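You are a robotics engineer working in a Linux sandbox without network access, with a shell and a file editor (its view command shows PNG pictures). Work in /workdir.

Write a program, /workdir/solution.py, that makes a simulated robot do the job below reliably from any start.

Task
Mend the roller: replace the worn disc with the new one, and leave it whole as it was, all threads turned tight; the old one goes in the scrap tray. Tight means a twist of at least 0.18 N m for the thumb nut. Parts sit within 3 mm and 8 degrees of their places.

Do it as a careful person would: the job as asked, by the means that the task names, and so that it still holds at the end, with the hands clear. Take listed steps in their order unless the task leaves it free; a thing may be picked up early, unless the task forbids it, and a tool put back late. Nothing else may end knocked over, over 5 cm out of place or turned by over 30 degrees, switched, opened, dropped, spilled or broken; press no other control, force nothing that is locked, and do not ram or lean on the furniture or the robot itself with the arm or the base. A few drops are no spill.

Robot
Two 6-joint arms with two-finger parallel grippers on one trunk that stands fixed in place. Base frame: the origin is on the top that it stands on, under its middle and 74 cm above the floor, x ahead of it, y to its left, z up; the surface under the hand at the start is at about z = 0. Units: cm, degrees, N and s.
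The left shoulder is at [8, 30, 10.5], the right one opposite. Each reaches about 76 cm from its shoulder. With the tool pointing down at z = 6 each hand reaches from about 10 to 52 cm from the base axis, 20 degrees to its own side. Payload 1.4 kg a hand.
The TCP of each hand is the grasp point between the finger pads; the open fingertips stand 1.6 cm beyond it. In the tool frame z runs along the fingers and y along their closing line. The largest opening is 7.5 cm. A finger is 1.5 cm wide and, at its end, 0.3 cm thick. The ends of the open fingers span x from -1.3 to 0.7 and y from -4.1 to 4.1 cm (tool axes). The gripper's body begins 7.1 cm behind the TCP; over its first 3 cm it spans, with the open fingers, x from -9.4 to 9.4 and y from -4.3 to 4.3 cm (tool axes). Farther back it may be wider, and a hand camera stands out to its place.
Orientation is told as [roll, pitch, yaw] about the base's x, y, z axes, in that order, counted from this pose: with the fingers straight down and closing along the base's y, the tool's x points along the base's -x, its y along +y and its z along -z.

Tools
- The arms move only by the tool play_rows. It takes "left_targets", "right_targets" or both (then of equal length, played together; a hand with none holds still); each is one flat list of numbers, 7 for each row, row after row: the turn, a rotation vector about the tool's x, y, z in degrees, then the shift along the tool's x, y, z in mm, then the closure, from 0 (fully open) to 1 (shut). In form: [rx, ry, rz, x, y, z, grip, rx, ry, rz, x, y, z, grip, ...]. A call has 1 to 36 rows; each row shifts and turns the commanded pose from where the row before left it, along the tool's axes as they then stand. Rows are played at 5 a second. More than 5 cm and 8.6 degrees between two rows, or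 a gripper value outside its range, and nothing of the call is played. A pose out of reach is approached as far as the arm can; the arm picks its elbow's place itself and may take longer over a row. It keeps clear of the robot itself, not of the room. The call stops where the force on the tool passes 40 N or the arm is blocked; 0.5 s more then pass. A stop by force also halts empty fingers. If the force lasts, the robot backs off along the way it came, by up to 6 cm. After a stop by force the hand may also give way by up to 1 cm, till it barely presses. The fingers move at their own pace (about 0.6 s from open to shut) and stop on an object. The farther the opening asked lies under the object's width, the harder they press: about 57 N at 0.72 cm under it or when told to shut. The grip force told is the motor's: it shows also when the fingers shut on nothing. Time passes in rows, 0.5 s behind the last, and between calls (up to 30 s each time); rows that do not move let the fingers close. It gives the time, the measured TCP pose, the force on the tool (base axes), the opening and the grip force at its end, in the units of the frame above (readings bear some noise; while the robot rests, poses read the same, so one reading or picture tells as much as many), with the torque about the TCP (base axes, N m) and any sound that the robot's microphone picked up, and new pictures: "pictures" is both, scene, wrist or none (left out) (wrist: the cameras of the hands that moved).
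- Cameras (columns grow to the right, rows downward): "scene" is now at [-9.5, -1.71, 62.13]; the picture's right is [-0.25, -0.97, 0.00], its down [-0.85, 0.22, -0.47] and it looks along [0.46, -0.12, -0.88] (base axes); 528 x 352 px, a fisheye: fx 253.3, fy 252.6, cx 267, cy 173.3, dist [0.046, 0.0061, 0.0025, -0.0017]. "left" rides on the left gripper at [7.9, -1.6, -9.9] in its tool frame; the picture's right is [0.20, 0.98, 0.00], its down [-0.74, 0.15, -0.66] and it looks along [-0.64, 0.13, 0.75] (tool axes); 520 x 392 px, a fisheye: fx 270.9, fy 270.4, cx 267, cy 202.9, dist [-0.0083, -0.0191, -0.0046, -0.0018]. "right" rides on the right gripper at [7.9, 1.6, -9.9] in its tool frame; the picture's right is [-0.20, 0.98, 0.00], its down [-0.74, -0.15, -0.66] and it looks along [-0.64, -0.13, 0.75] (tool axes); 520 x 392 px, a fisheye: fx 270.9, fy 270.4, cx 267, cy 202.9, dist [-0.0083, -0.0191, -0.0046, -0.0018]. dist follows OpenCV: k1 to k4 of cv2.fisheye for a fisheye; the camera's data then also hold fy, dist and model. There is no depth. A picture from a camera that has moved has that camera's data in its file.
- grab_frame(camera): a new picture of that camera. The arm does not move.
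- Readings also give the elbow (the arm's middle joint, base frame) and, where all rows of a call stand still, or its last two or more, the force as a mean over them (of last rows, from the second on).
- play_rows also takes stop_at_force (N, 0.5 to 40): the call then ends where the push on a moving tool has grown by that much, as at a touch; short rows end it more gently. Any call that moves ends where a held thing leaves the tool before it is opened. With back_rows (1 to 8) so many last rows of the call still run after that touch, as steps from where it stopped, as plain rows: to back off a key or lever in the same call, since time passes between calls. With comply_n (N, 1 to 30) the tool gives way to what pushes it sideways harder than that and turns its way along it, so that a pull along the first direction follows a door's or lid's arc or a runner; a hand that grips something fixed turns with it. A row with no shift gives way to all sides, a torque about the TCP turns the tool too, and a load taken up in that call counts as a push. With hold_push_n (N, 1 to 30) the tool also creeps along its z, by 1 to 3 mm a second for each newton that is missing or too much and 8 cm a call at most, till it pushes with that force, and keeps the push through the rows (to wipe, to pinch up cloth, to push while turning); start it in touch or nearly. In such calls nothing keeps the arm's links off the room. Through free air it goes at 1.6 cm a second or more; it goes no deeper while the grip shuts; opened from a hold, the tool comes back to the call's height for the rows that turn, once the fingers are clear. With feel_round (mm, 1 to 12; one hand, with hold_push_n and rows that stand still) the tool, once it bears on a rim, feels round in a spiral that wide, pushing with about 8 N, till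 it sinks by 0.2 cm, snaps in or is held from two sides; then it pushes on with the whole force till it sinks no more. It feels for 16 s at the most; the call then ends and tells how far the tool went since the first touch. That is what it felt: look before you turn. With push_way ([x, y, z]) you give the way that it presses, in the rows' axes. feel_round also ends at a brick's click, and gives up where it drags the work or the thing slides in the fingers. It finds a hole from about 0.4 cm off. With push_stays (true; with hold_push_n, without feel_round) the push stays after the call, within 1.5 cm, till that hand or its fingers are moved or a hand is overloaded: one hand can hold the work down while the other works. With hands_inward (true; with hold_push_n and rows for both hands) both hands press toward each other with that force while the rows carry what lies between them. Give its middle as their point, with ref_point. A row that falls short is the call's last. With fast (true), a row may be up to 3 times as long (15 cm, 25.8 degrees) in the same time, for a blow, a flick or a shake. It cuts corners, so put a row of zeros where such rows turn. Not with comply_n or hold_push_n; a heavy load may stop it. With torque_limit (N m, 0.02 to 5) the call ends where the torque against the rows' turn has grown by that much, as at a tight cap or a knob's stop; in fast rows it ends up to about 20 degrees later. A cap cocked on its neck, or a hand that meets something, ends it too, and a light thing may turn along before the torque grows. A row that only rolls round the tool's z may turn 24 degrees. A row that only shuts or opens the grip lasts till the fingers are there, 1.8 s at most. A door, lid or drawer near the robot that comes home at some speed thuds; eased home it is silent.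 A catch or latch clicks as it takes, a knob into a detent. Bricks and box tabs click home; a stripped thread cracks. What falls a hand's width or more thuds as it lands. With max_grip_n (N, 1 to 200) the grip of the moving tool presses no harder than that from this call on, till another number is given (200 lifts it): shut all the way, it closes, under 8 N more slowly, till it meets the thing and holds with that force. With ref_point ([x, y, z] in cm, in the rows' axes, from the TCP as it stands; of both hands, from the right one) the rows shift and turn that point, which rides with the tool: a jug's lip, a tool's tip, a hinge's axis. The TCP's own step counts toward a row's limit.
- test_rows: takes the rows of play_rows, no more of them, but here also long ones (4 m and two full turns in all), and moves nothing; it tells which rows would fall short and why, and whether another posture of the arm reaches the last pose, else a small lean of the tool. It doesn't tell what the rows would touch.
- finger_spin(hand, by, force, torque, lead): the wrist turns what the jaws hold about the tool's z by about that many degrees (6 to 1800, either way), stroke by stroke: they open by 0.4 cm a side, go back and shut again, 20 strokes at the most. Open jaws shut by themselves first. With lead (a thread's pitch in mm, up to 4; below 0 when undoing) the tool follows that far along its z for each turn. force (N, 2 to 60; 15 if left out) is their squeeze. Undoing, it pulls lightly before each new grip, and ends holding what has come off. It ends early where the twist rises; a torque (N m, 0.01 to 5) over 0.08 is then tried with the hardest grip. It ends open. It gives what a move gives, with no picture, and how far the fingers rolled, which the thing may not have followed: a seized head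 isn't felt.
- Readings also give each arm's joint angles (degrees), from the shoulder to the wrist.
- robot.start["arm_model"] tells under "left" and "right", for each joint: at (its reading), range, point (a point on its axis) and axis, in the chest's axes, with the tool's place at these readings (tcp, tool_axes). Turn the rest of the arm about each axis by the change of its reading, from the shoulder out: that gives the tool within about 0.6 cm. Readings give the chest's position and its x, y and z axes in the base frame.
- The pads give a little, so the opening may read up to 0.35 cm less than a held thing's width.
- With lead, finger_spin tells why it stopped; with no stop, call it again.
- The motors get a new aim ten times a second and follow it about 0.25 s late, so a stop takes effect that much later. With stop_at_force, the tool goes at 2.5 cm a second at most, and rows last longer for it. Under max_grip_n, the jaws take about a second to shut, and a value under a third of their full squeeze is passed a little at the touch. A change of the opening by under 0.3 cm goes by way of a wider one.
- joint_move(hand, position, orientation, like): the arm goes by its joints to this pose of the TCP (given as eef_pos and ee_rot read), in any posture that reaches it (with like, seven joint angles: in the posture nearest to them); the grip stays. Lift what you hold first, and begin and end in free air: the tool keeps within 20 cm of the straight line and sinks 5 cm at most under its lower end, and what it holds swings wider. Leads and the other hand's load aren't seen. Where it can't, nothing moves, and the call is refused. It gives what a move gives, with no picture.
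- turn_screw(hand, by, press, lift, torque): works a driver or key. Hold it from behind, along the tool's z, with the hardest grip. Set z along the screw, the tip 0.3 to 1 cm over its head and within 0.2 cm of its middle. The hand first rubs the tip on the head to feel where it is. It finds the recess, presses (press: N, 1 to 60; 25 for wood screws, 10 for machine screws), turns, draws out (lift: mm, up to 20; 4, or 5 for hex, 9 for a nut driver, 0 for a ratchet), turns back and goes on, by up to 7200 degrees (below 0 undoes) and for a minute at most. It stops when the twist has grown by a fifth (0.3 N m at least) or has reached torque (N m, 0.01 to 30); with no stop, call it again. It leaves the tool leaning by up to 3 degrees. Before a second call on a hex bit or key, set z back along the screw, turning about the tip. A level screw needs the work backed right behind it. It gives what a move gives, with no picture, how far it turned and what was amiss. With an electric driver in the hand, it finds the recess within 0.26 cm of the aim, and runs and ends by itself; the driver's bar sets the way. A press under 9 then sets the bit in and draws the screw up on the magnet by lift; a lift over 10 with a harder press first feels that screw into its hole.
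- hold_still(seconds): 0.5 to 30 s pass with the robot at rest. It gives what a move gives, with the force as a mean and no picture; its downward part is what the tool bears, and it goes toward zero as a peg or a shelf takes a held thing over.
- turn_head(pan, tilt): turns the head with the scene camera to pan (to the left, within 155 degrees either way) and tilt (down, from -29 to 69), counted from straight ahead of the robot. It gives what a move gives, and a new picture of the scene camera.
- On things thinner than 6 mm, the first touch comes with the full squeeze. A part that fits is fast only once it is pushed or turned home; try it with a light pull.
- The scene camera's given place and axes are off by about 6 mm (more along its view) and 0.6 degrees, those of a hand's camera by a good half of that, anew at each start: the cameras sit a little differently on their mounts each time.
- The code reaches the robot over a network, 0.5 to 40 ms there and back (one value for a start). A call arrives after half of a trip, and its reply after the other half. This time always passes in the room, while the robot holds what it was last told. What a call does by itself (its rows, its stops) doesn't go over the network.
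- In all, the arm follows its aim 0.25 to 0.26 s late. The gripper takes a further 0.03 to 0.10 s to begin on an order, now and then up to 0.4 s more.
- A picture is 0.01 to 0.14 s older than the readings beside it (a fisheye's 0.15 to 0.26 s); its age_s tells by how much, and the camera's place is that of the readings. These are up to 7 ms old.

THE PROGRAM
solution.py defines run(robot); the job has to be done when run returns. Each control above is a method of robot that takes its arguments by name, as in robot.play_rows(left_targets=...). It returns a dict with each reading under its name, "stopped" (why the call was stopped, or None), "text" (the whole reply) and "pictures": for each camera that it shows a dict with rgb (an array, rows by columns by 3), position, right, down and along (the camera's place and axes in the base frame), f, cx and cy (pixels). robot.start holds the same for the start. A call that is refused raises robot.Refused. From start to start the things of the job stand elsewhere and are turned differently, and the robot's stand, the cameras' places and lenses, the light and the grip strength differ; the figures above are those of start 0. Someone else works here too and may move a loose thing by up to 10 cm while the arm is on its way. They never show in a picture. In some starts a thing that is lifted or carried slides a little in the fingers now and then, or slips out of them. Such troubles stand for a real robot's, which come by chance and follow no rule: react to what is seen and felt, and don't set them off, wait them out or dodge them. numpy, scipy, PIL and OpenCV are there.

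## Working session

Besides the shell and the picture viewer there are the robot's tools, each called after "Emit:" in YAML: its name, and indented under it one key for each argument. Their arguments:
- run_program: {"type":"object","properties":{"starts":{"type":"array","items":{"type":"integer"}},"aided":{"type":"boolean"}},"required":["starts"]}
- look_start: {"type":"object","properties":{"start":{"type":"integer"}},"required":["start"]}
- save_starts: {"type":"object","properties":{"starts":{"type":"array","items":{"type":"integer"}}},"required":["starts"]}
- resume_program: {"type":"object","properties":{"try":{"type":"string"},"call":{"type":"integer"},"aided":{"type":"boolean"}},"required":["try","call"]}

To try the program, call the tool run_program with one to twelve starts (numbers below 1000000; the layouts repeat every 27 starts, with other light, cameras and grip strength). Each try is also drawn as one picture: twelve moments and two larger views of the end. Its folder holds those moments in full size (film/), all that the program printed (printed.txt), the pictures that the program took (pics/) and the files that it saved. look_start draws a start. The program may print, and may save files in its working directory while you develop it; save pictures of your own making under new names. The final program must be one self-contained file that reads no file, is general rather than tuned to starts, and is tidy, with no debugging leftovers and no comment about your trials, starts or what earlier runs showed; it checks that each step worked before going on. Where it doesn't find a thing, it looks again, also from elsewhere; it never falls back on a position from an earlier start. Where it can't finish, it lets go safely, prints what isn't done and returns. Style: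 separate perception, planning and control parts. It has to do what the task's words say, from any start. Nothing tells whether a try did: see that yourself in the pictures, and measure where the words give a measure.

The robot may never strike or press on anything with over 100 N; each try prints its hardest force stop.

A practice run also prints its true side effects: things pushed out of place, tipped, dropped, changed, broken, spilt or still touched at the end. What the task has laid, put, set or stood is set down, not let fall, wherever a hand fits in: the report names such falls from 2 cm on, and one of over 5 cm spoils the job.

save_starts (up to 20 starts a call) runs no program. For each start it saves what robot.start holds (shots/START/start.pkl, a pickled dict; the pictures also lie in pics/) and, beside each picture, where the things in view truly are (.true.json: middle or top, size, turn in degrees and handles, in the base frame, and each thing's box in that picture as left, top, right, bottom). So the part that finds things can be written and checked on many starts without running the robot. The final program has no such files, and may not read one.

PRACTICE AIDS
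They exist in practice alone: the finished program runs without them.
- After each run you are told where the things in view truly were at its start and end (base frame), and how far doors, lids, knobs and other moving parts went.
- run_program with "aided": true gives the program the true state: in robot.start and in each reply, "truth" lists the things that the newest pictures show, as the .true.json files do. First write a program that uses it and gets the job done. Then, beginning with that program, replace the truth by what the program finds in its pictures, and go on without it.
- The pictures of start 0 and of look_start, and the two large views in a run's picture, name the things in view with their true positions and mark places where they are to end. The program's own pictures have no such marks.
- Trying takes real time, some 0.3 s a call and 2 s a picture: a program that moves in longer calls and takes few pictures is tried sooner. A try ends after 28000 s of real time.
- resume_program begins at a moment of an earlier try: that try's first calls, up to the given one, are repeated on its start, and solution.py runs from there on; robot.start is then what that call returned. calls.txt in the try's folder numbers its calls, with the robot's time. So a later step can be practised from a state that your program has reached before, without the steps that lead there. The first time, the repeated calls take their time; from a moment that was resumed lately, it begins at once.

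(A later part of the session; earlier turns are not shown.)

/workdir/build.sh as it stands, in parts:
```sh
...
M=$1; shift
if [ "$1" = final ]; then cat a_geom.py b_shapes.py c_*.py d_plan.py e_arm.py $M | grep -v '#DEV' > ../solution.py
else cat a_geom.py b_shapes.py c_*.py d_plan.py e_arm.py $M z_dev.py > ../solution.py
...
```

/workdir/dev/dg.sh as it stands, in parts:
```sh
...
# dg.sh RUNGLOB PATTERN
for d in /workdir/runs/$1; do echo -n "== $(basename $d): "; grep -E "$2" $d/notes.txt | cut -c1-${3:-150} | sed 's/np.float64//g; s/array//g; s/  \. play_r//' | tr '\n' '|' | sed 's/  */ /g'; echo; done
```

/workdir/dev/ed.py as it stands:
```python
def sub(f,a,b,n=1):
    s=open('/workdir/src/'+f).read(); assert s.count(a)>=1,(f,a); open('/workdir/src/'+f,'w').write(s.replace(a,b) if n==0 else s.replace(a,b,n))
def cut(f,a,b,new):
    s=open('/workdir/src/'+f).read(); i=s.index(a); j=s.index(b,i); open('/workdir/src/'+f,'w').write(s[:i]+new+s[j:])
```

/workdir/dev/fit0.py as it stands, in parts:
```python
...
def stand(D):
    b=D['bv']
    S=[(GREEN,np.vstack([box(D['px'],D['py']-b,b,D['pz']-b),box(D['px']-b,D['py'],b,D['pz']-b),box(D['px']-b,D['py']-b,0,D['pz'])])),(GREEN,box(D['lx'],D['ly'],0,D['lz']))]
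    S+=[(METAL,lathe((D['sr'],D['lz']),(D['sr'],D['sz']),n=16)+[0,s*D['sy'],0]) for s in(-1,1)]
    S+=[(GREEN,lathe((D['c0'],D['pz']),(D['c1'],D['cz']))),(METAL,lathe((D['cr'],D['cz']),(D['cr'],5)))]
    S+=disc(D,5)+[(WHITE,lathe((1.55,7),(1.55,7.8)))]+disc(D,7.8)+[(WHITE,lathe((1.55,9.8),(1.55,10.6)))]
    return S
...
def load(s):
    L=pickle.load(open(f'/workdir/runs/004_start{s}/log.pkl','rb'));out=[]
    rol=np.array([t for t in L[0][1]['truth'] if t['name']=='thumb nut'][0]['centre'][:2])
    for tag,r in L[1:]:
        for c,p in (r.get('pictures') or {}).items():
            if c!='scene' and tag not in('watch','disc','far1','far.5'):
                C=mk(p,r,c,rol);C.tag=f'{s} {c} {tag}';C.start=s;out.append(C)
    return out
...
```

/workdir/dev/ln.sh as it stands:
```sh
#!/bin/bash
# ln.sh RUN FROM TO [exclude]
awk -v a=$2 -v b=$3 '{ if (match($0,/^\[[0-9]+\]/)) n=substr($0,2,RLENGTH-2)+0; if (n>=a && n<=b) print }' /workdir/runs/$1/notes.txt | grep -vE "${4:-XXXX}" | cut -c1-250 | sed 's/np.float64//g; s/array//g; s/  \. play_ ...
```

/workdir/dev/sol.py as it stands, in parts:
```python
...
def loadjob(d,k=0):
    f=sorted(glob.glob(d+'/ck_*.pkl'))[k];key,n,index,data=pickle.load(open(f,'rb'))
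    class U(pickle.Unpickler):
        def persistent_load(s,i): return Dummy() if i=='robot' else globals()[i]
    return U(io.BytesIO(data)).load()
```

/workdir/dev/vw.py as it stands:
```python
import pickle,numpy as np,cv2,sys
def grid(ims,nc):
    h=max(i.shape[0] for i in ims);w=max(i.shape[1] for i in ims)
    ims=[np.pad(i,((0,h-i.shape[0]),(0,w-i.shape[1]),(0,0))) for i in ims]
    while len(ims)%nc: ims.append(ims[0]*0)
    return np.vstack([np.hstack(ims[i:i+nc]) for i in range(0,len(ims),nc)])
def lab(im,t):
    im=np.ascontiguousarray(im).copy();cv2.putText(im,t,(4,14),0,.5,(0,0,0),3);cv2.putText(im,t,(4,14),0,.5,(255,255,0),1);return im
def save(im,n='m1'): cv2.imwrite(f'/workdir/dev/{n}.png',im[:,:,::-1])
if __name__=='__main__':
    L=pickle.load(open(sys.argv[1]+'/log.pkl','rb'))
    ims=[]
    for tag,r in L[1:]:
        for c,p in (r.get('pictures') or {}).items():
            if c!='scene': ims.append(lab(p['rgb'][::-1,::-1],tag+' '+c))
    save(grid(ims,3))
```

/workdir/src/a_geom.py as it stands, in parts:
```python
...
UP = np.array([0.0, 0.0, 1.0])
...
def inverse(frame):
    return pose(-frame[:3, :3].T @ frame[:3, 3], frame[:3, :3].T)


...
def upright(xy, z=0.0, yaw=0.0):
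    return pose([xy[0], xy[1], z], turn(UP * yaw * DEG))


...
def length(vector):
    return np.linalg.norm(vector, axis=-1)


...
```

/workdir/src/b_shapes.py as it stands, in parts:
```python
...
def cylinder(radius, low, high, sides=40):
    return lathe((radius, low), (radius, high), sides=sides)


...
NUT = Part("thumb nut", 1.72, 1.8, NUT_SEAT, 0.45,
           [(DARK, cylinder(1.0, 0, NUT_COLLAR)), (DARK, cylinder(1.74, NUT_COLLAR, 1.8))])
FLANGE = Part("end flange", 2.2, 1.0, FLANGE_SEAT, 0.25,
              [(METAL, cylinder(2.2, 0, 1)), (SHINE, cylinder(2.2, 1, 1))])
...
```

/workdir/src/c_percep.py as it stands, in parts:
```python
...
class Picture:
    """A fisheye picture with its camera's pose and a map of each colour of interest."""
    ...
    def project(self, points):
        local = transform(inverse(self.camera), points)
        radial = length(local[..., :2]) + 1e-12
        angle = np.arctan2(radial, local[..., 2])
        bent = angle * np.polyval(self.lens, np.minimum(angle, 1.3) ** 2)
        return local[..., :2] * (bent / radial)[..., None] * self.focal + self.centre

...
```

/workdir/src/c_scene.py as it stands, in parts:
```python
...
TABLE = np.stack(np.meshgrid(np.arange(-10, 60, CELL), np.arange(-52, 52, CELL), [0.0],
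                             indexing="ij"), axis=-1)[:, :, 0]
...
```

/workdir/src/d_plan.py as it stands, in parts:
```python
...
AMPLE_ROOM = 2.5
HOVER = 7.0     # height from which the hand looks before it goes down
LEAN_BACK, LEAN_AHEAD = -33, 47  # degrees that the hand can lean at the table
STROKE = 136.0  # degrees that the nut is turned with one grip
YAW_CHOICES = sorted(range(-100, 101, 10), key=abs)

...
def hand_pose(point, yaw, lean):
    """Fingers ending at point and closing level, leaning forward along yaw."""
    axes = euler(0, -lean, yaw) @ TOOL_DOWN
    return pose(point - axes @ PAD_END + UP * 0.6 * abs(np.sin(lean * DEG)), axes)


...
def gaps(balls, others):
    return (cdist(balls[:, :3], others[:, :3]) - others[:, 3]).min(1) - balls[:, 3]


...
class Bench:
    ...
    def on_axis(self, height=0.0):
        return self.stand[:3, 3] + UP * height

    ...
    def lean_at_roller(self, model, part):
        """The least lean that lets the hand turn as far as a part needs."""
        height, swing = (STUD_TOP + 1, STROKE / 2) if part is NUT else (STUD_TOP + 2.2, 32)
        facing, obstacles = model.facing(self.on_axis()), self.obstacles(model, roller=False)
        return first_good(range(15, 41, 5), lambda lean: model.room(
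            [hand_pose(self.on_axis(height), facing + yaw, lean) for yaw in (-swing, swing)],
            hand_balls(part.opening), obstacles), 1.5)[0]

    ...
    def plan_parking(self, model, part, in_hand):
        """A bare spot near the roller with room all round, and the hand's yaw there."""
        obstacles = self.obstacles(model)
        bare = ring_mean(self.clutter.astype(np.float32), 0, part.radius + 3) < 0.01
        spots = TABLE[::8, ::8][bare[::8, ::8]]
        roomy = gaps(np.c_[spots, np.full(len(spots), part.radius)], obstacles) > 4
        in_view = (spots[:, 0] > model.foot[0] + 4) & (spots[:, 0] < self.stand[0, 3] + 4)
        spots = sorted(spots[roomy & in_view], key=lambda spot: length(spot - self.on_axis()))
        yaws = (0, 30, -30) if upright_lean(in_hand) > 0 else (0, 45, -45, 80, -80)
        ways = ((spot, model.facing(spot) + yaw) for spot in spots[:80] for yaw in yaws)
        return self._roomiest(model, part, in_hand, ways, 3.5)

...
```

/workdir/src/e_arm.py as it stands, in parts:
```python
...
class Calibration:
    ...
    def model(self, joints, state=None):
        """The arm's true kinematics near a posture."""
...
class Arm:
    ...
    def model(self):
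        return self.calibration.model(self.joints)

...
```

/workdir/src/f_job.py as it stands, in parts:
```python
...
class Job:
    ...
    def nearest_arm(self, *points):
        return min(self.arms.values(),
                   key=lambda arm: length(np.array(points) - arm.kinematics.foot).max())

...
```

Emit:
run_program:
  starts: [123,124,125,126,127,128,129,130,131,132,133,134]
  aided: true

```text
start 123: the program ran to its end; ended at 533 s after 389 calls; force stops 0; side effects: none; picture: runs/028_start123/film.png
truly, at the start (base frame, cm): disc middle [31.0, -2.0, 6.0], turned -90.0 degrees; disc middle [31.0, -2.0, 8.8], turned -90.0 degrees; disc middle [25.8, -25.1, 1.0], turned -157.0 degrees; end flange middle [31.0, -2.0, 13.1], turned -90.0 degrees; thumb nut middle [31.0, -2.0, 14.5], turned -90.0 degrees; worn disc middle [31.0, -2.0, 11.6], turned -90.0 degrees; roll scrap top [26.2, 19.2, 0.4], turned -114.0 degrees; scrap tray middle [26.2, 19.2, 1.8], turned -114.0 degrees; roller leaflet middle [54.3, 0.2, 13.3], turned -97.0 degrees
truly, at the end (base frame, cm): disc middle [31.0, -2.0, 6.0], turned -90.0 degrees; disc middle [31.0, -2.0, 8.8], turned -90.0 degrees; nylon spacer middle [31.0, -2.0, 10.2], turned -90.0 degrees; disc middle [31.0, -2.0, 11.6], turned -90.0 degrees; end flange middle [31.1, -2.0, 13.1], turned -61.0 degrees; thumb nut middle [31.0, -2.0, 14.5], turned 157.0 degrees; worn disc middle [26.4, 19.3, 1.4], turned -87.0 degrees; roll scrap top [26.2, 19.2, 0.4], turned -114.0 degrees; scrap tray middle [26.2, 19.2, 1.8], turned -114.0 degrees
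The roller is mended, its nut is tight, and the worn disc is in the scrap tray.

start 124: the program ran to its end; ended at 546 s after 387 calls; force stops 0; side effects: none; picture: runs/028_start124/film.png
truly, at the start (base frame, cm): disc middle [26.0, -7.0, 6.0], turned -90.0 degrees; disc middle [26.0, -7.0, 8.8], turned -90.0 degrees; disc middle [19.1, -18.5, 1.0], turned -39.0 degrees; end flange middle [26.0, -7.0, 13.1], turned -90.0 degrees; thumb nut middle [26.0, -7.0, 14.5], turned -90.0 degrees; worn disc middle [26.0, -7.0, 11.6], turned -90.0 degrees; roll scrap top [27.7, 16.8, 0.4], turned -54.0 degrees; scrap tray middle [27.7, 16.8, 1.8], turned -54.0 degrees; roller leaflet middle [50.8, -4.3, 13.3], turned -91.0 degrees
truly, at the end (base frame, cm): disc middle [26.0, -7.0, 6.0], turned -90.0 degrees; disc middle [26.0, -7.0, 8.8], turned -90.0 degrees; nylon spacer middle [26.0, -7.0, 10.2], turned -90.0 degrees; disc middle [26.0, -7.0, 11.6], turned -90.0 degrees; end flange middle [26.1, -7.0, 13.1], turned -61.0 degrees; thumb nut middle [26.0, -7.0, 14.5], turned 172.0 degrees; worn disc middle [27.7, 16.9, 1.4], turned -17.0 degrees; roll scrap top [27.7, 16.8, 0.4], turned -54.0 degrees; scrap tray middle [27.7, 16.8, 1.8], turned -54.0 degrees
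The roller is mended, its nut is tight, and the worn disc is in the scrap tray.

start 125: the program ran to its end; ended at 607 s after 396 calls; force stops 0; side effects: none; picture: runs/028_start125/film.png
truly, at the start (base frame, cm): disc middle [26.0, -2.0, 6.0], turned -90.0 degrees; disc middle [26.0, -2.0, 8.8], turned -90.0 degrees; disc middle [28.1, -22.7, 1.0], turned 170.0 degrees; end flange middle [26.0, -2.0, 13.1], turned -90.0 degrees; thumb nut middle [26.0, -2.0, 14.5], turned -90.0 degrees; worn disc middle [26.0, -2.0, 11.6], turned -90.0 degrees; roll scrap top [22.7, 17.1, 0.4], turned -83.0 degrees; scrap tray middle [22.7, 17.1, 1.8], turned -83.0 degrees; roller leaflet middle [44.7, 0.3, 13.3], turned -87.0 degrees
truly, at the end (base frame, cm): disc middle [26.0, -2.0, 6.0], turned -90.0 degrees; nylon spacer middle [26.0, -2.0, 7.4], turned -90.0 degrees; disc middle [26.0, -2.0, 8.8], turned -90.0 degrees; nylon spacer middle [26.0, -2.0, 10.2], turned -90.0 degrees; disc middle [26.0, -2.0, 11.6], turned -150.0 degrees; end flange middle [26.0, -1.9, 13.1], turned -120.0 degrees; thumb nut middle [26.0, -2.0, 14.5], turned 175.0 degrees; worn disc middle [22.8, 17.2, 1.4], turned -35.0 degrees; roll scrap top [22.7, 17.1, 0.4], turned -83.0 degrees; scrap tray middle [22.7, 17.1, 1.8], turned -83.0 degrees
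The roller is mended, its nut is tight, and the worn disc is in the scrap tray.

start 126: the program ran to its end; ended at 549 s after 385 calls; force stops 0; side effects: none; picture: runs/028_start126/film.png
truly, at the start (base frame, cm): disc middle [21.0, -7.0, 6.0], turned -90.0 degrees; nylon spacer middle [21.0, -7.0, 7.4], turned -90.0 degrees; disc middle [21.0, -7.0, 8.8], turned -90.0 degrees; disc middle [25.4, -18.9, 1.0], turned 62.0 degrees; end flange middle [21.0, -7.0, 13.1], turned -90.0 degrees; thumb nut middle [21.0, -7.0, 14.5], turned -90.0 degrees; worn disc middle [21.0, -7.0, 11.6], turned -90.0 degrees; roll scrap top [21.2, 10.4, 0.4], turned -72.0 degrees; roller leaflet middle [43.9, -5.9, 13.3], turned -85.0 degrees; scrap tray middle [21.2, 10.4, 1.8], turned -72.0 degrees
truly, at the end (base frame, cm): disc middle [21.0, -7.0, 6.0], turned -90.0 degrees; nylon spacer middle [21.0, -7.0, 7.4], turned -90.0 degrees; disc middle [21.0, -7.0, 8.8], turned -90.0 degrees; nylon spacer middle [21.0, -7.0, 10.2], turned -90.0 degrees; disc middle [21.0, -7.0, 11.6], turned 90.0 degrees; end flange middle [21.1, -7.0, 13.1], turned -121.0 degrees; thumb nut middle [21.0, -7.0, 14.5], turned 179.0 degrees; worn disc middle [21.2, 10.6, 1.4], turned -33.0 degrees; roll scrap top [21.2, 10.4, 0.4], turned -72.0 degrees; scrap tray middle [21.2, 10.4, 1.8], turned -72.0 degrees; roller leaflet middle [43.9, -5.9, 13.3], turned -85.0 degrees
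The roller is mended, its nut is tight, and the worn disc is in the scrap tray.

start 127: the program ran to its end; ended at 769 s after 493 calls; force stops 0; side effects: none; picture: runs/028_start127/film.png
truly, at the start (base frame, cm): disc middle [26.0, -2.0, 6.0], turned -90.0 degrees; disc middle [26.0, -2.0, 8.8], turned -90.0 degrees; disc middle [34.0, 5.5, 1.0], turned 37.0 degrees; end flange middle [26.0, -2.0, 13.1], turned -90.0 degrees; thumb nut middle [26.0, -2.0, 14.5], turned -90.0 degrees; worn disc middle [26.0, -2.0, 11.6], turned -90.0 degrees; roll scrap top [24.4, 21.1, 0.4], turned -102.0 degrees; scrap tray middle [24.4, 21.1, 1.8], turned -102.0 degrees; roller leaflet middle [51.3, -10.2, 13.3], turned -93.0 degrees
truly, at the end (base frame, cm): disc middle [26.0, -2.0, 6.0], turned -90.0 degrees; disc middle [26.0, -2.0, 8.8], turned -90.0 degrees; disc middle [26.0, -2.0, 11.6], turned 90.0 degrees; end flange middle [26.1, -2.0, 13.1], turned 78.0 degrees; thumb nut middle [26.0, -2.0, 14.5], turned 137.0 degrees; worn disc middle [24.3, 21.1, 1.4], turned -26.0 degrees; roll scrap top [24.4, 21.1, 0.4], turned -102.0 degrees; scrap tray middle [24.4, 21.1, 1.8], turned -102.0 degrees; roller leaflet middle [51.3, -10.2, 13.3], turned -93.0 degrees
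The roller is mended, its nut is tight, and the worn disc is in the scrap tray.

start 128: the program ran to its end; ended at 529 s after 380 calls; force stops 0; side effects: none; picture: runs/028_start128/film.png
truly, at the start (base frame, cm): disc middle [26.0, -12.0, 6.0], turned -90.0 degrees; nylon spacer middle [26.0, -12.0, 7.4], turned -90.0 degrees; disc middle [26.0, -12.0, 8.8], turned -90.0 degrees; nylon spacer middle [26.0, -12.0, 10.2], turned -90.0 degrees; disc middle [25.8, -39.2, 1.0], turned 61.0 degrees; end flange middle [26.0, -12.0, 13.1], turned -90.0 degrees; thumb nut middle [26.0, -12.0, 14.5], turned -90.0 degrees; worn disc middle [26.0, -12.0, 11.6], turned -90.0 degrees; roll scrap top [18.4, 6.2, 0.4], turned -119.0 degrees; roller leaflet middle [48.2, -12.0, 13.3], turned -92.0 degrees; scrap tray middle [18.4, 6.2, 1.8], turned -119.0 degrees
truly, at the end (base frame, cm): disc middle [26.0, -12.0, 6.0], turned -90.0 degrees; nylon spacer middle [26.0, -12.0, 7.4], turned -90.0 degrees; disc middle [26.0, -12.0, 8.8], turned -90.0 degrees; nylon spacer middle [26.0, -12.0, 10.2], turned -90.0 degrees; disc middle [26.0, -12.0, 11.6], turned 150.0 degrees; end flange middle [26.0, -12.0, 13.1], turned -90.0 degrees; thumb nut middle [26.0, -12.0, 14.5], turned 157.0 degrees; worn disc middle [18.4, 6.5, 1.4], turned -11.0 degrees; roll scrap top [18.4, 6.2, 0.4], turned -119.0 degrees; roller leaflet middle [48.2, -12.0, 13.3], turned -92.0 degrees; scrap tray middle [18.4, 6.2, 1.8], turned -119.0 degrees
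The roller is mended, its nut is tight, and the worn disc is in the scrap tray.

start 129: the program ran to its end; ended at 537 s after 388 calls; force stops 0; side effects: none; picture: runs/028_start129/film.png
truly, at the start (base frame, cm): disc middle [26.0, -7.0, 6.0], turned -90.0 degrees; disc middle [26.0, -7.0, 8.8], turned -90.0 degrees; disc middle [25.9, -30.9, 1.0], turned 152.0 degrees; end flange middle [26.0, -7.0, 13.1], turned -90.0 degrees; thumb nut middle [26.0, -7.0, 14.5], turned -90.0 degrees; worn disc middle [26.0, -7.0, 11.6], turned -90.0 degrees; roll scrap top [20.2, 14.2, 0.4], turned -115.0 degrees; scrap tray middle [20.2, 14.2, 1.8], turned -115.0 degrees; roller leaflet middle [48.7, -3.4, 13.3], turned -81.0 degrees
truly, at the end (base frame, cm): disc middle [26.0, -7.0, 6.0], turned -90.0 degrees; nylon spacer middle [26.0, -7.0, 7.4], turned -90.0 degrees; disc middle [26.0, -7.0, 8.8], turned -90.0 degrees; nylon spacer middle [26.0, -7.0, 10.2], turned -90.0 degrees; disc middle [26.0, -7.0, 11.6], turned 150.0 degrees; end flange middle [26.0, -7.0, 13.1], turned -60.0 degrees; thumb nut middle [26.0, -7.0, 14.5], turned 170.0 degrees; worn disc middle [20.4, 14.4, 1.4], turned -36.0 degrees; roll scrap top [20.3, 14.2, 0.4], turned -115.0 degrees; scrap tray middle [20.3, 14.2, 1.8], turned -115.0 degrees
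The roller is mended, its nut is tight, and the worn disc is in the scrap tray.

start 130: the program ran to its end; ended at 570 s after 391 calls; force stops 0; side effects: none; picture: runs/028_start130/film.png
truly, at the start (base frame, cm): disc middle [26.0, 3.0, 6.0], turned -90.0 degrees; disc middle [26.0, 3.0, 8.8], turned -90.0 degrees; disc middle [17.5, -8.7, 1.0], turned -4.0 degrees; end flange middle [26.0, 3.0, 13.1], turned -90.0 degrees; thumb nut middle [26.0, 3.0, 14.5], turned -90.0 degrees; worn disc middle [26.0, 3.0, 11.6], turned -90.0 degrees; roll scrap top [20.5, 22.1, 0.4], turned -84.0 degrees; scrap tray middle [20.5, 22.1, 1.8], turned -84.0 degrees; roller leaflet middle [46.7, -6.8, 13.3], turned -105.0 degrees
truly, at the end (base frame, cm): disc middle [26.0, 3.0, 6.0], turned -90.0 degrees; disc middle [26.0, 3.0, 8.8], turned -90.0 degrees; disc middle [26.0, 3.0, 11.6], turned 30.0 degrees; end flange middle [26.0, 3.0, 13.1], turned -54.0 degrees; thumb nut middle [26.0, 3.0, 14.5], turned 143.0 degrees; worn disc middle [20.6, 22.2, 1.4], turned -167.0 degrees; roll scrap top [20.5, 22.1, 0.4], turned -84.0 degrees; scrap tray middle [20.5, 22.1, 1.8], turned -84.0 degrees; roller leaflet middle [46.7, -6.8, 13.3], turned -105.0 degrees
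The roller is mended, its nut is tight, and the worn disc is in the scrap tray.

start 131: the program ran to its end; ended at 462 s after 259 calls; force stops 0; side effects: roll flange on the floor; picture: runs/028_start131/film.png
truly, at the start (base frame, cm): disc middle [26.0, 3.0, 6.0], turned -90.0 degrees; disc middle [26.0, 3.0, 8.8], turned -90.0 degrees; disc middle [26.1, -21.1, 1.0], turned -135.0 degrees; end flange middle [26.0, 3.0, 13.1], turned -90.0 degrees; thumb nut middle [26.0, 3.0, 14.5], turned -90.0 degrees; worn disc middle [26.0, 3.0, 11.6], turned -90.0 degrees; roll scrap top [34.2, 23.8, 0.4], turned -104.0 degrees; scrap tray middle [34.2, 23.8, 1.8], turned -104.0 degrees; roller leaflet middle [44.2, -8.8, 13.3], turned -94.0 degrees
truly, at the end (base frame, cm): disc middle [26.0, 3.0, 6.0], turned -90.0 degrees; disc middle [26.0, 3.0, 8.8], turned -90.0 degrees; disc middle [26.1, -21.1, 1.0], turned -135.0 degrees; thumb nut middle [13.3, -0.4, 0.9], turned -164.0 degrees; worn disc middle [26.0, 3.0, 11.6], turned -90.0 degrees; roll scrap top [34.2, 23.8, 0.4], turned -104.0 degrees; scrap tray middle [34.2, 23.8, 1.8], turned -104.0 degrees; roller leaflet middle [44.2, -8.8, 13.3], turned -94.0 degrees
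the end flange slipped out of the fingers
the end flange slipped out of the fingers
Stopped: the end flange was not found within reach. Not done: take off the end flange; scrap the worn disc; fit the new disc; fit the end flange; fit and tighten the thumb nut; move the hands clear

start 132: the program ran to its end; ended at 536 s after 392 calls; force stops 0; side effects: none; picture: runs/028_start132/film.png
truly, at the start (base frame, cm): disc middle [26.0, 8.0, 6.0], turned -90.0 degrees; disc middle [26.0, 8.0, 8.8], turned -90.0 degrees; disc middle [34.8, -2.0, 1.0], turned 70.0 degrees; end flange middle [26.0, 8.0, 13.1], turned -90.0 degrees; thumb nut middle [26.0, 8.0, 14.5], turned -90.0 degrees; worn disc middle [26.0, 8.0, 11.6], turned -90.0 degrees; roll scrap top [25.9, 30.5, 0.4], turned -125.0 degrees; scrap tray middle [25.9, 30.5, 1.8], turned -125.0 degrees; roller leaflet middle [51.5, 5.6, 13.3], turned -92.0 degrees
truly, at the end (base frame, cm): disc middle [26.0, 8.0, 6.0], turned -90.0 degrees; disc middle [26.0, 8.0, 8.8], turned -90.0 degrees; disc middle [26.0, 8.0, 11.6], turned 30.0 degrees; end flange middle [26.1, 8.0, 13.1], turned -59.0 degrees; thumb nut middle [26.0, 8.0, 14.5], turned -166.0 degrees; worn disc middle [26.0, 30.4, 1.4], turned -81.0 degrees; roll scrap top [25.9, 30.5, 0.4], turned -125.0 degrees; scrap tray middle [25.9, 30.5, 1.8], turned -125.0 degrees
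The roller is mended, its nut is tight, and the worn disc is in the scrap tray.

start 133: the program ran to its end; ended at 542 s after 379 calls; force stops 0; side effects: none; picture: runs/028_start133/film.png
truly, at the start (base frame, cm): disc middle [26.0, -12.0, 6.0], turned -90.0 degrees; nylon spacer middle [26.0, -12.0, 7.4], turned -90.0 degrees; disc middle [26.0, -12.0, 8.8], turned -90.0 degrees; nylon spacer middle [26.0, -12.0, 10.2], turned -90.0 degrees; disc middle [22.2, -23.9, 1.0], turned 133.0 degrees; end flange middle [26.0, -12.0, 13.1], turned -90.0 degrees; thumb nut middle [26.0, -12.0, 14.5], turned -90.0 degrees; worn disc middle [26.0, -12.0, 11.6], turned -90.0 degrees; roll scrap top [19.9, 11.1, 0.4], turned -57.0 degrees; roller leaflet middle [51.0, -3.3, 13.3], turned -94.0 degrees; scrap tray middle [19.9, 11.1, 1.8], turned -57.0 degrees
truly, at the end (base frame, cm): disc middle [26.0, -12.0, 6.0], turned -90.0 degrees; disc middle [26.0, -12.0, 8.8], turned -90.0 degrees; nylon spacer middle [26.0, -12.0, 10.2], turned -90.0 degrees; disc middle [26.0, -12.0, 11.6], turned -90.0 degrees; end flange middle [26.1, -11.9, 13.1], turned -60.0 degrees; thumb nut middle [26.0, -12.0, 14.5], turned 175.0 degrees; worn disc middle [20.0, 11.4, 1.4], turned -78.0 degrees; roll scrap top [19.9, 11.1, 0.4], turned -57.0 degrees; scrap tray middle [19.9, 11.1, 1.8], turned -57.0 degrees
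The roller is mended, its nut is tight, and the worn disc is in the scrap tray.

start 134: the program ran to its end; ended at 522 s after 377 calls; force stops 0; side effects: none; picture: runs/028_start134/film.png
truly, at the start (base frame, cm): disc middle [31.0, -7.0, 6.0], turned -90.0 degrees; nylon spacer middle [31.0, -7.0, 7.4], turned -90.0 degrees; disc middle [31.0, -7.0, 8.8], turned -90.0 degrees; nylon spacer middle [31.0, -7.0, 10.2], turned -90.0 degrees; disc middle [26.8, -32.5, 1.0], turned -13.0 degrees; end flange middle [31.0, -7.0, 13.1], turned -90.0 degrees; thumb nut middle [31.0, -7.0, 14.5], turned -90.0 degrees; worn disc middle [31.0, -7.0, 11.6], turned -90.0 degrees; roll scrap top [18.6, 8.6, 0.4], turned -82.0 degrees; roller leaflet middle [50.5, -6.4, 13.3], turned -94.0 degrees; scrap tray middle [18.6, 8.6, 1.8], turned -82.0 degrees
truly, at the end (base frame, cm): disc middle [31.0, -7.0, 6.0], turned -90.0 degrees; nylon spacer middle [31.0, -7.0, 7.4], turned -90.0 degrees; disc middle [31.0, -7.0, 8.8], turned -90.0 degrees; nylon spacer middle [31.0, -7.0, 10.2], turned -90.0 degrees; disc middle [31.0, -7.0, 11.6], turned -30.0 degrees; end flange middle [31.0, -7.0, 13.1], turned -60.0 degrees; thumb nut middle [31.0, -7.0, 14.5], turned 133.0 degrees; worn disc middle [18.7, 8.7, 1.4], turned -110.0 degrees; roll scrap top [18.6, 8.6, 0.4], turned -82.0 degrees; scrap tray middle [18.6, 8.6, 1.8], turned -82.0 degrees
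The roller is mended, its nut is tight, and the worn disc is in the scrap tray.
```

```bash
cd /workdir && for r in 131; do grep  "stopped in\|out of reach\|CHECKP\| pick \|TRUTH end\|FOUND end\|hang" runs/028_start$r/notes.txt | cut -c1-220 | sed 's/  */ /g; s/np.float64//' | head -24; echo; done; awk '/CHECKPOINT 2/{p=1} p' runs/028_start127/notes.txt | grep  "stopped in\|out of reach\|CHECKP\| pick \|TRUTH \(end\|disc\|thumb\)\|probe\|held"  | cut -c1-120 | sed 's/  */ /g; s/np.float64//' | head -70
```

```text
[5] TRUTH end flange [26.0, 3.0, 13.1] -90.00 0
[26] CHECKPOINT 1 call 26
[126] CHECKPOINT 2 call 126
[133] . play_r l t192 [25.81, 2.83, 19.34] [-2.3, -16.6, -49.1] F [0.1, -0.9, 0.9] T [0.0, -0.01, 0.02] w 0.00 40.80 stopped in row 2 (left hand): the held thing left the tool; the commanded pose is now the measured on
[137] TRUTH end flange [26.0, 3.0, 13.1] -85.00 0
[146] . play_r l t207 [19.28, -9.56, 19.94] [-2.3, -18.5, -66.9] F [-0.2, 0.1, 1.4] T [0.06, -0.01, 0.02] w 0.00 42.70 heard: thud stopped in row 8 (left hand): the held thing left the tool; the commanded pose is now t
[150] TRUTH end flange [-262.5, -126.7, -71.7] 23.00 90
[152] TRUTH end flange [-299.7, -147.1, -73.5] -2.00 180
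[158] pick left ((12.847578259788165), 30) -0.01
[167] pick left ((-111.7809150929834), 15) 1.41
[176] pick right ((47.35237935989237), -20) 1.56
[187] pick left ((0.9896397373125936), 15) -0.08
[198] pick right ((-25.71312302279103), 20) 1.41
[209] pick left ((-12.144366027090896), 40) -1.82
[212] pick right ((-40.48412699041731), 20) 2.11
[221] pick left ((74.22567409733672), 0) 0.61
[232] pick left ((20.333284793053547), 15) 1.55
[243] pick left ((-5.381966204729025), 40) -2.14
[245] pick left ((12.771242564901442), 15) 3.05

[125] CHECKPOINT 2 call 125
[134] TRUTH end flange [13.5, 4.2, 7.1] -67.00 1
[143] TRUTH end flange [13.8, 4.1, 0.5] -67.00 0
[143] CHECKPOINT 3 call 143
[161] CHECKPOINT 4 call 161
[161] pick left ((-121.50871487466941), 15) 1.73
[175] TRUTH disc [26.0, -2.3, 17.0] 90.00 1
[175] held [26.41 -2.48 16.17 0.33 -0.14 60.18] off axis [ 0.03 -0.26 16.17]
[183] probe (0, 0, 0) 14.57
[203] TRUTH disc [26.0, -2.0, 11.6] 90.00 0
[203] CHECKPOINT 5 call 203
[203] pick left ((-72.65729623497337), 15) 2.30
[208] TRUTH end flange [4.1, 3.8, 0.5] -68.00 0
[214] pick left ((-102.75172420339275), 15) 3.53
[225] pick right ((-13.173585810900704), 40) 0.42
[237] pick left ((-105.1031621554595), 15) 1.85
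[246] pick right ((-5.495531643518376), 15) 1.16
[259] pick left ((-143.24749703596984), 40) 0.14
[272] TRUTH end flange [25.8, -2.3, 16.7] 19.00 25
[272] held [25.74 -1.86 16.22 -1.96 1.51 85.44] off axis [-0.65 0.36 16.22]
[286] probe (0, 0, 0) 14.60
[308] TRUTH end flange [16.2, 3.8, 7.5] 38.00 28
[313] pick left ((-98.95068088993665), 15) 2.25
[316] TRUTH end flange [16.6, 3.0, 0.5] 37.00 0
[326] TRUTH end flange [25.9, -2.3, 16.7] 78.00 1
[326] held [ 26.25 -2.38 16.43 -0.25 -0.12 145.52] off axis [-0.14 -0.16 16.43]
[335] probe (0, 0, 0) 14.37
[347] TRUTH end flange [26.1, -2.0, 13.1] 78.00 0
[347] CHECKPOINT 6 call 347
[347] pick right ((35.018113217807354), 15) 2.68
[361] TRUTH thumb nut [25.9, -2.1, 17.5] -162.00 0
[361] held [26.33 -2.22 16.6 0.17 -0.59 18.58] off axis [-0.06 -0.01 16.6 ]
[369] probe (0, 0, 0) 14.57
[376] TRUTH thumb nut [26.0, -2.0, 15.2] 131.00 0
[403] TRUTH thumb nut [26.0, -2.0, 14.9] 37.00 0
[430] TRUTH thumb nut [26.0, -2.0, 14.6] -60.00 0
[445] TRUTH thumb nut [26.0, -2.0, 14.5] -106.00 0
[492] TRUTH thumb nut [26.0, -2.0, 14.5] 137.00 0
[492] CHECKPOINT 7 call 492
[493] CHECKPOINT 8 call 493
```

```bash
cd /workdir && for d in runs/0*_start*; do if [ -f $d/printed.txt ] && ! grep -q DROP $d/notes.txt 2>/dev/null; then grep -h "slipped" $d/printed.txt | sed "s|^|$(basename $d) |"; fi; done | sort | uniq -c | cut -c1-90; cd dev; cat > t_slide.py <<'E'
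import pickle,glob,numpy as np,sys
R={}
for d in sorted(sum([glob.glob('/workdir/runs/%s_*'%p) for p in sys.argv[1:]],[])):
    L=pickle.load(open(d+'/log.pkl','rb'));C=pickle.load(open(d+'/cams.pkl','rb'))
    for i,c in C.items():
        if not c['load']: continue
        nm={'new disc':'disc'}.get(c['load'],c['load']);h={'thumb nut':.9,'end flange':.5}.get(nm,1)
        T=[t for t in L[i][2].get('truth') or [] if t['name']==nm and 'centre' in t and not(nm=='disc' and t['centre'][2] in(6,8.8))]
        if not T: continue
        dz=T[0]['centre'][2]-h-c['held'][2,3];R.setdefault(nm,[]).append((dz,T[0]['tilt']))
        if abs(dz)>.3 or T[0]['tilt']>5: print(d[-12:],i,nm,'dz %.2f'%dz,'tilt',T[0]['tilt'],'z %.1f'%c['held'][2,3])
for k,v in R.items(): v=np.array(v);print(k,len(v),v.mean(0).round(2),v.std(0).round(2))
E
python3 t_slide.py 022 026 027 028
```

```text
      1 009_start24 the thumb nut slipped out of the fingers
      1 009_start3 the thumb nut slipped out of the fingers
      1 012_start12 the end flange slipped out of the fingers
      1 012_start12 the thumb nut slipped out of the fingers
      1 012_start14 the end flange slipped out of the fingers
      1 012_start23 the new disc slipped out of the fingers
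      1 012_start25 the end flange slipped out of the fingers
      1 015_start40 the end flange slipped out of the fingers
      1 022_start57 the end flange slipped out of the fingers
      2 027_start117 the end flange slipped out of the fingers
      1 027_start119 the end flange slipped out of the fingers
      1 027_start121 the end flange slipped out of the fingers
      2 028_start131 the end flange slipped out of the fingers
/022_start52 148 worn disc dz -0.34 tilt 1 z 6.7
/022_start53 117 thumb nut dz -0.30 tilt 2 z 7.3
/022_start62 214 end flange dz -0.36 tilt 1 z 16.6
026_start101 150 worn disc dz -0.34 tilt 1 z 7.1
027_start113 117 thumb nut dz 0.34 tilt 2 z 7.0
027_start117 152 end flange dz -0.01 tilt 10 z 7.2
028_start125 138 end flange dz 0.47 tilt 2 z 7.0
028_start126 181 disc dz -1.07 tilt 0 z 16.4
028_start127 272 end flange dz -0.12 tilt 25 z 16.3
028_start127 308 end flange dz -0.04 tilt 28 z 7.0
028_start134 135 end flange dz -0.37 tilt 1 z 7.0
thumb nut 104 [0.01 0.8 ] [0.1  0.68]
end flange 96 [-0.04  1.21] [0.1  3.86]
worn disc 47 [-0.02  0.74] [0.15 0.48]
disc 47 [-0.06  0.32] [0.16 0.47]
```

```bash
cd /workdir && dev/ln.sh 028_start127 204 270 'fit|\] [lr] t|play_r|route|register' | cut -c1-100 | grep -v "blob end flange 0.[01]" | head -50; python3 - <<'E'
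import sys;sys.path.insert(0,'/workdir/dev')
from sol import *
L=pickle.load(open('/workdir/runs/028_start127/log.pkl','rb'));C=pickle.load(open('/workdir/runs/028_start127/cams.pkl','rb'))
ims=[]
i=[i for i,l in enumerate(L) if l[0]=='turn_head' and i>200][0]
p=Picture(L[i][2]['pictures']['scene']);im=cv2.resize(p.rgb,None,fx=3,fy=3,interpolation=cv2.INTER_CUBIC)
for q in p.project(cylinder(5.5,0,0)): cv2.circle(im,tuple((q*3+1).astype(int)),1,(0,255,255),-1)
c=(p.project(np.zeros(3))*3).astype(int);ims.append(im[c[1]-196:c[1]+196,c[0]-200:c[0]+200])
for i in (208,261): 
    i=min(C,key=lambda k:abs(k-i));ims.append(L[i][2]['pictures'][C[i]['side']]['rgb'])
cv2.imwrite('/workdir/dev/m1.png',np.hstack(ims)[...,::-1])
E
```

```text
[206] blob end flange 1.59 [14. 4. 0.]
[206] blob end flange 1.59 [14. 4. 0.]
[206] FOUND end flange 0.85 [14.05 4.05 0.64] 0.39 81.66
[208] TRUTH end flange [4.1, 3.8, 0.5] -68.00 0
[208] blob end flange 0.81 [20.75 12.25 0. ]
[210] blob end flange 0.73 [20.5 12.25 0. ]
[214] pick left ((-102.75172420339275), 15) 3.53
[217] blob end flange 0.45 [24. 10.75 0. ]
[219] blob end flange 0.40 [24. 10.75 0. ]
[221] blob end flange 0.45 [24. 10.75 0. ]
[223] . turn_head
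[224] . turn_head
[225] . turn_head
[225] blob end flange 0.24 [23.75 11.5 0. ]
[225] pick right ((-13.173585810900704), 40) 0.42
[229] blob end flange 0.79 [21.5 12. 0. ]
[229] blob end flange 0.79 [21.5 12. 0. ]
[231] blob end flange 0.63 [22.25 12. 0. ]
[231] blob end flange 0.63 [22.25 12. 0. ]
[233] blob end flange 0.85 [21.75 12. 0. ]
[233] blob end flange 0.85 [21.75 12. 0. ]
[237] blob end flange 0.32 [19.25 11. 0. ]
[237] pick left ((-105.1031621554595), 15) 1.85
[240] blob end flange 0.33 [20.25 11. 0. ]
[240] blob end flange 0.33 [20.25 11. 0. ]
[242] blob end flange 0.36 [19.75 11.25 0. ]
[242] blob end flange 0.36 [19.75 11.25 0. ]
[244] blob end flange 0.32 [20. 11. 0.]
[244] blob end flange 0.32 [20. 11. 0.]
[246] blob end flange 0.39 [ 4.75 -14.25 0. ]
[246] pick right ((-5.495531643518376), 15) 1.16
[250] blob end flange -0.00 [-10. -52. 0.]
[259] blob end flange 0.29 [4.5 3.75 0. ]
[259] pick left ((-143.24749703596984), 40) 0.14
[262] FOUND end flange 0.67 [4.4 3.66 0.64] 0.27 24.64
[264] blob end flange 0.23 [9.75 2. 0. ]
[264] FOUND end flange 0.60 [4.48 3.68 0.71] 0.55 51.65
[266] blob end flange 0.26 [9.75 2.25 0. ]
[266] FOUND end flange 0.67 [4.58 3.65 0.74] 0.67 45.81
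```

View /workdir/dev/m1.png

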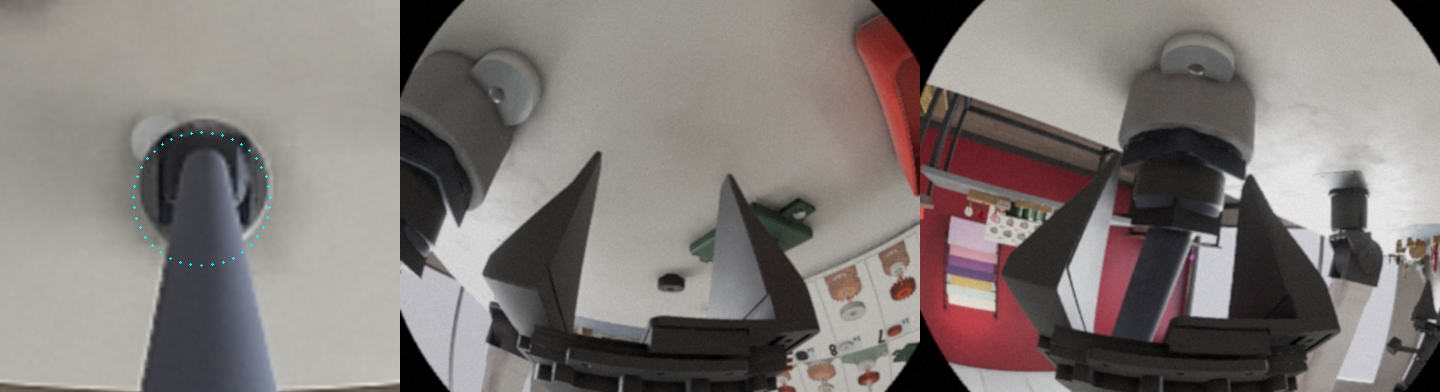

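```bash
cd /workdir/dev && cat > t_park.py <<'E'
from sol import *
R=[];seen=set()
for d in sorted(glob.glob('/workdir/runs/02[678]_*')):
    s=int(d.split('start')[1])%27
    if s in seen: continue
    seen.add(s);J=loadjob(d,0);b=J.bench;arm=J.nearest_arm(b.on_axis());m=arm.model;out=[]
    for part in (NUT,FLANGE):
        b.mounted.pop(part);ih=inverse(hand_pose(part.tip_height*UP,0,b.lean_at_roller(m,part)))
        w=b.plan_parking(m,part,ih);b.lying[part]=upright(w[0]);p=w[0]
        r=[length(p-b.on_axis()),length(p),np.hypot(p[0]-8,abs(p[1])-30)];R.append(r);out.append('(%d,%d) %.0f/%.0f/%.0f'%(*p[:2],*r))
    if len(sys.argv)>1: print(s,arm.side[0],b.on_axis()[:2].round(),*out)
R=np.array(R);print('mean',R.mean(0),'max axis',R[:,0].max(),'trunk<17',(R[:,1]<17).sum(),'foot<19',(R[:,2]<19).sum(),'min',R.min(0))
E
python3 t_park.py; python3 - <<'E'
from ed import *
sub('d_plan.py','''        spots = sorted(spots[roomy & in_view], key=lambda spot: length(spot - self.on_axis()))
''','''        spots = spots[roomy & in_view]
        robot_bases = np.array([[0, 0, 0], model.foot, model.foot * [1, -1, 1]])
        cramped = np.maximum(OPEN_GROUND - cdist(spots, robot_bases).min(1), 0)
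        spots = spots[np.argsort(length(spots - self.on_axis()) + 2 * cramped)]
''')
sub('d_plan.py','''HOVER = 7.0     # height from which the hand looks before it goes down
LEAN_BACK, LEAN_AHEAD = -33, 47  # degrees that the hand can lean at the table
STROKE = 136.0  # degrees that the nut is turned with one grip
''','''OPEN_GROUND = 18.0  # distance from the robot's bases beyond which a hand works freely
HOVER = 7.0         # height from which the hand looks before it goes down
STROKE = 136.0      # degrees that the nut is turned with one grip
LEAN_BACK, LEAN_AHEAD = -33, 47  # degrees that the hand can lean at the table
''')
E
python3 t_park.py v
```

```text
mean [18.6  26.36 25.26] max axis 47.571499877713094 trunk<17 16 foot<19 3 min [11.56 13.42 17.89]
19 r [27. -2.] (28,-16) 14/32/24 (16,8) 15/18/23
20 r [ 27. -12.] (12,-6) 16/13/24 (28,-48) 36/56/27
21 r [27. -7.] (14,-2) 14/14/29 (30,-40) 33/50/24
22 l [26.  3.] (26,-12) 15/29/25 (12,6) 15/13/24
23 l [26.  3.] (18,-8) 14/20/24 (12,6) 14/13/24
24 l [25.  8.] (18,-4) 14/18/28 (26,-8) 16/27/28
25 r [ 27. -11.] (14,-4) 15/15/27 (30,-38) 27/48/23
26 r [31. -7.] (16,-8) 15/18/23 (30,-22) 15/37/23
0 l [26.  3.] (18,-8) 14/20/24 (26,-12) 15/29/25
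1 l [27.  9.] (28,-6) 15/29/31 (14,4) 14/15/27
2 r [31. -3.] (18,-2) 13/18/30 (20,6) 14/21/27
3 r [ 26. -12.] (28,4) 16/28/33 (30,12) 25/32/28
4 r [32. -7.] (32,8) 15/33/33 (32,-30) 23/44/24
5 r [21. -3.] (24,-46) 43/52/23 (16,-48) 46/51/20
6 l [31.  8.] (18,8) 13/20/24 (22,-2) 14/22/31
7 r [26. -7.] (30,14) 21/33/27 (30,-28) 22/41/22
8 l [20.  3.] (24,46) 44/52/23 (16,50) 48/52/22
9 r [21. -1.] (24,-42) 41/48/20 (18,-48) 47/51/21
10 l [32.  8.] (18,8) 14/20/24 (20,0) 14/20/32
11 l [26.  3.] (20,-10) 14/22/23 (12,6) 14/13/24
12 r [26. -2.] (24,-14) 13/28/23 (28,-22) 21/36/22
13 r [31. -6.] (18,-2) 13/18/30 (30,-20) 14/36/24
14 r [31. -2.] (22,-10) 12/24/24 (18,2) 13/18/30
15 r [31. -2.] (20,-8) 13/22/25 (18,0) 13/18/32
16 r [27. -6.] (18,6) 15/19/26 (30,-20) 15/36/24
17 r [26. -2.] (10,10) 20/14/20 (30,-32) 31/44/22
18 r [21. -8.] (24,-46) 39/52/23 (18,-52) 45/55/24
mean [20.71 29.77 25.36] max axis 47.571499877713094 trunk<17 8 foot<19 0 min [11.56 13.42 19.7 ]
```

```bash
cd /workdir/dev && python3 - <<'E'
from ed import *
sub('d_plan.py','''        in_view = (spots[:, 0] > model.foot[0] + 4) & (spots[:, 0] < self.stand[0, 3] + 4)
        spots = spots[roomy & in_view]
''','''        spots = spots[roomy]
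''')
sub('d_plan.py','''        spots = TABLE[::8, ::8][bare[::8, ::8]]
        roomy = gaps(np.c_[spots, np.full(len(spots), part.radius)], obstacles) > 4
        spots = spots[roomy]
''','''        spots = TABLE[::8, ::8][(bare & PARKING_AREA)[::8, ::8]]
        spots = spots[gaps(np.c_[spots, np.full(len(spots), part.radius)], obstacles) > 4]
''')
sub('d_plan.py','''YAW_CHOICES =''','''PARKING_AREA = (TABLE[..., 0] > 11) & (TABLE[..., 0] < 35) & (np.abs(TABLE[..., 1]) < 43)
YAW_CHOICES =''')
sub('d_plan.py','ways, 3.5)','ways, 3)')
E
sed -n '/def plan_parking/,/def plan_scr/p' ../src/d_plan.py; time python3 t_park.py v
```

```text
    def plan_parking(self, model, part, in_hand):
        """A bare spot near the roller with room all round, and the hand's yaw there."""
        obstacles = self.obstacles(model)
        bare = ring_mean(self.clutter.astype(np.float32), 0, part.radius + 3) < 0.01
        spots = TABLE[::8, ::8][(bare & PARKING_AREA)[::8, ::8]]
        spots = spots[gaps(np.c_[spots, np.full(len(spots), part.radius)], obstacles) > 4]
        robot_bases = np.array([[0, 0, 0], model.foot, model.foot * [1, -1, 1]])
        cramped = np.maximum(OPEN_GROUND - cdist(spots, robot_bases).min(1), 0)
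        spots = spots[np.argsort(length(spots - self.on_axis()) + 2 * cramped)]
        yaws = (0, 30, -30) if upright_lean(in_hand) > 0 else (0, 45, -45, 80, -80)
        ways = ((spot, model.facing(spot) + yaw) for spot in spots[:80] for yaw in yaws)
        return self._roomiest(model, part, in_hand, ways, 3)

    def plan_scrapping(self, model, in_hand):
19 r [27. -2.] (32,-14) 13/35/29 (18,8) 13/20/24
20 r [ 27. -12.] (32,2) 15/32/37 (12,-8) 15/14/22
21 r [27. -7.] (34,-18) 13/38/29 (14,-6) 13/15/25
22 l [26.  3.] (28,-10) 13/30/28 (34,14) 13/37/31
23 l [26.  3.] (26,-10) 13/28/27 (16,-8) 15/18/23
24 l [25.  8.] (20,-4) 13/20/29 (26,-10) 18/28/27
25 r [ 27. -11.] (32,-24) 14/40/25 (34,2) 15/34/38
26 r [31. -7.] (18,-8) 13/20/24 (30,-20) 13/36/24
0 l [26.  3.] (28,-10) 13/30/28 (18,-8) 14/20/24
1 l [27.  9.] (28,-6) 15/29/31 (14,8) 13/16/23
2 r [31. -3.] (20,-8) 12/22/25 (22,6) 13/23/28
3 r [ 26. -12.] (28,2) 14/28/34 (34,8) 22/35/34
4 r [32. -7.] (20,-12) 13/23/22 (34,6) 14/35/35
5 r [21. -3.] (30,-32) 31/44/22 (28,-40) 38/49/22
6 l [31.  8.] (22,0) 12/22/33 (18,8) 13/20/24
7 r [26. -7.] (32,12) 20/34/30 (32,-26) 20/41/24
8 l [20.  3.] (16,-14) 17/21/18 (12,-6) 12/13/24
9 r [21. -1.] (30,-28) 28/41/22 (28,-36) 35/46/21
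10 l [32.  8.] (34,20) 13/39/28 (20,2) 13/20/30
11 l [26.  3.] (32,14) 13/35/29 (18,-8) 13/20/24
12 r [26. -2.] (24,-14) 13/28/23 (28,-22) 21/36/22
13 r [31. -6.] (18,-8) 13/20/24 (20,2) 13/20/30
14 r [31. -2.] (20,-6) 11/21/27 (18,2) 13/18/30
15 r [31. -2.] (34,-14) 12/37/31 (20,-8) 13/22/25
16 r [27. -6.] (30,-18) 13/35/25 (20,6) 13/21/27
17 r [26. -2.] (14,-8) 14/16/23 (14,4) 13/15/27
18 r [21. -8.] (30,-34) 28/45/22 (26,-42) 35/49/22
mean [16.12 28.36 26.58] max axis 37.94219552212439 trunk<17 6 foot<19 1 min [11.31 13.42 17.89]
real	0m14.747s
user	0m14.028s
sys	0m0.100s
```

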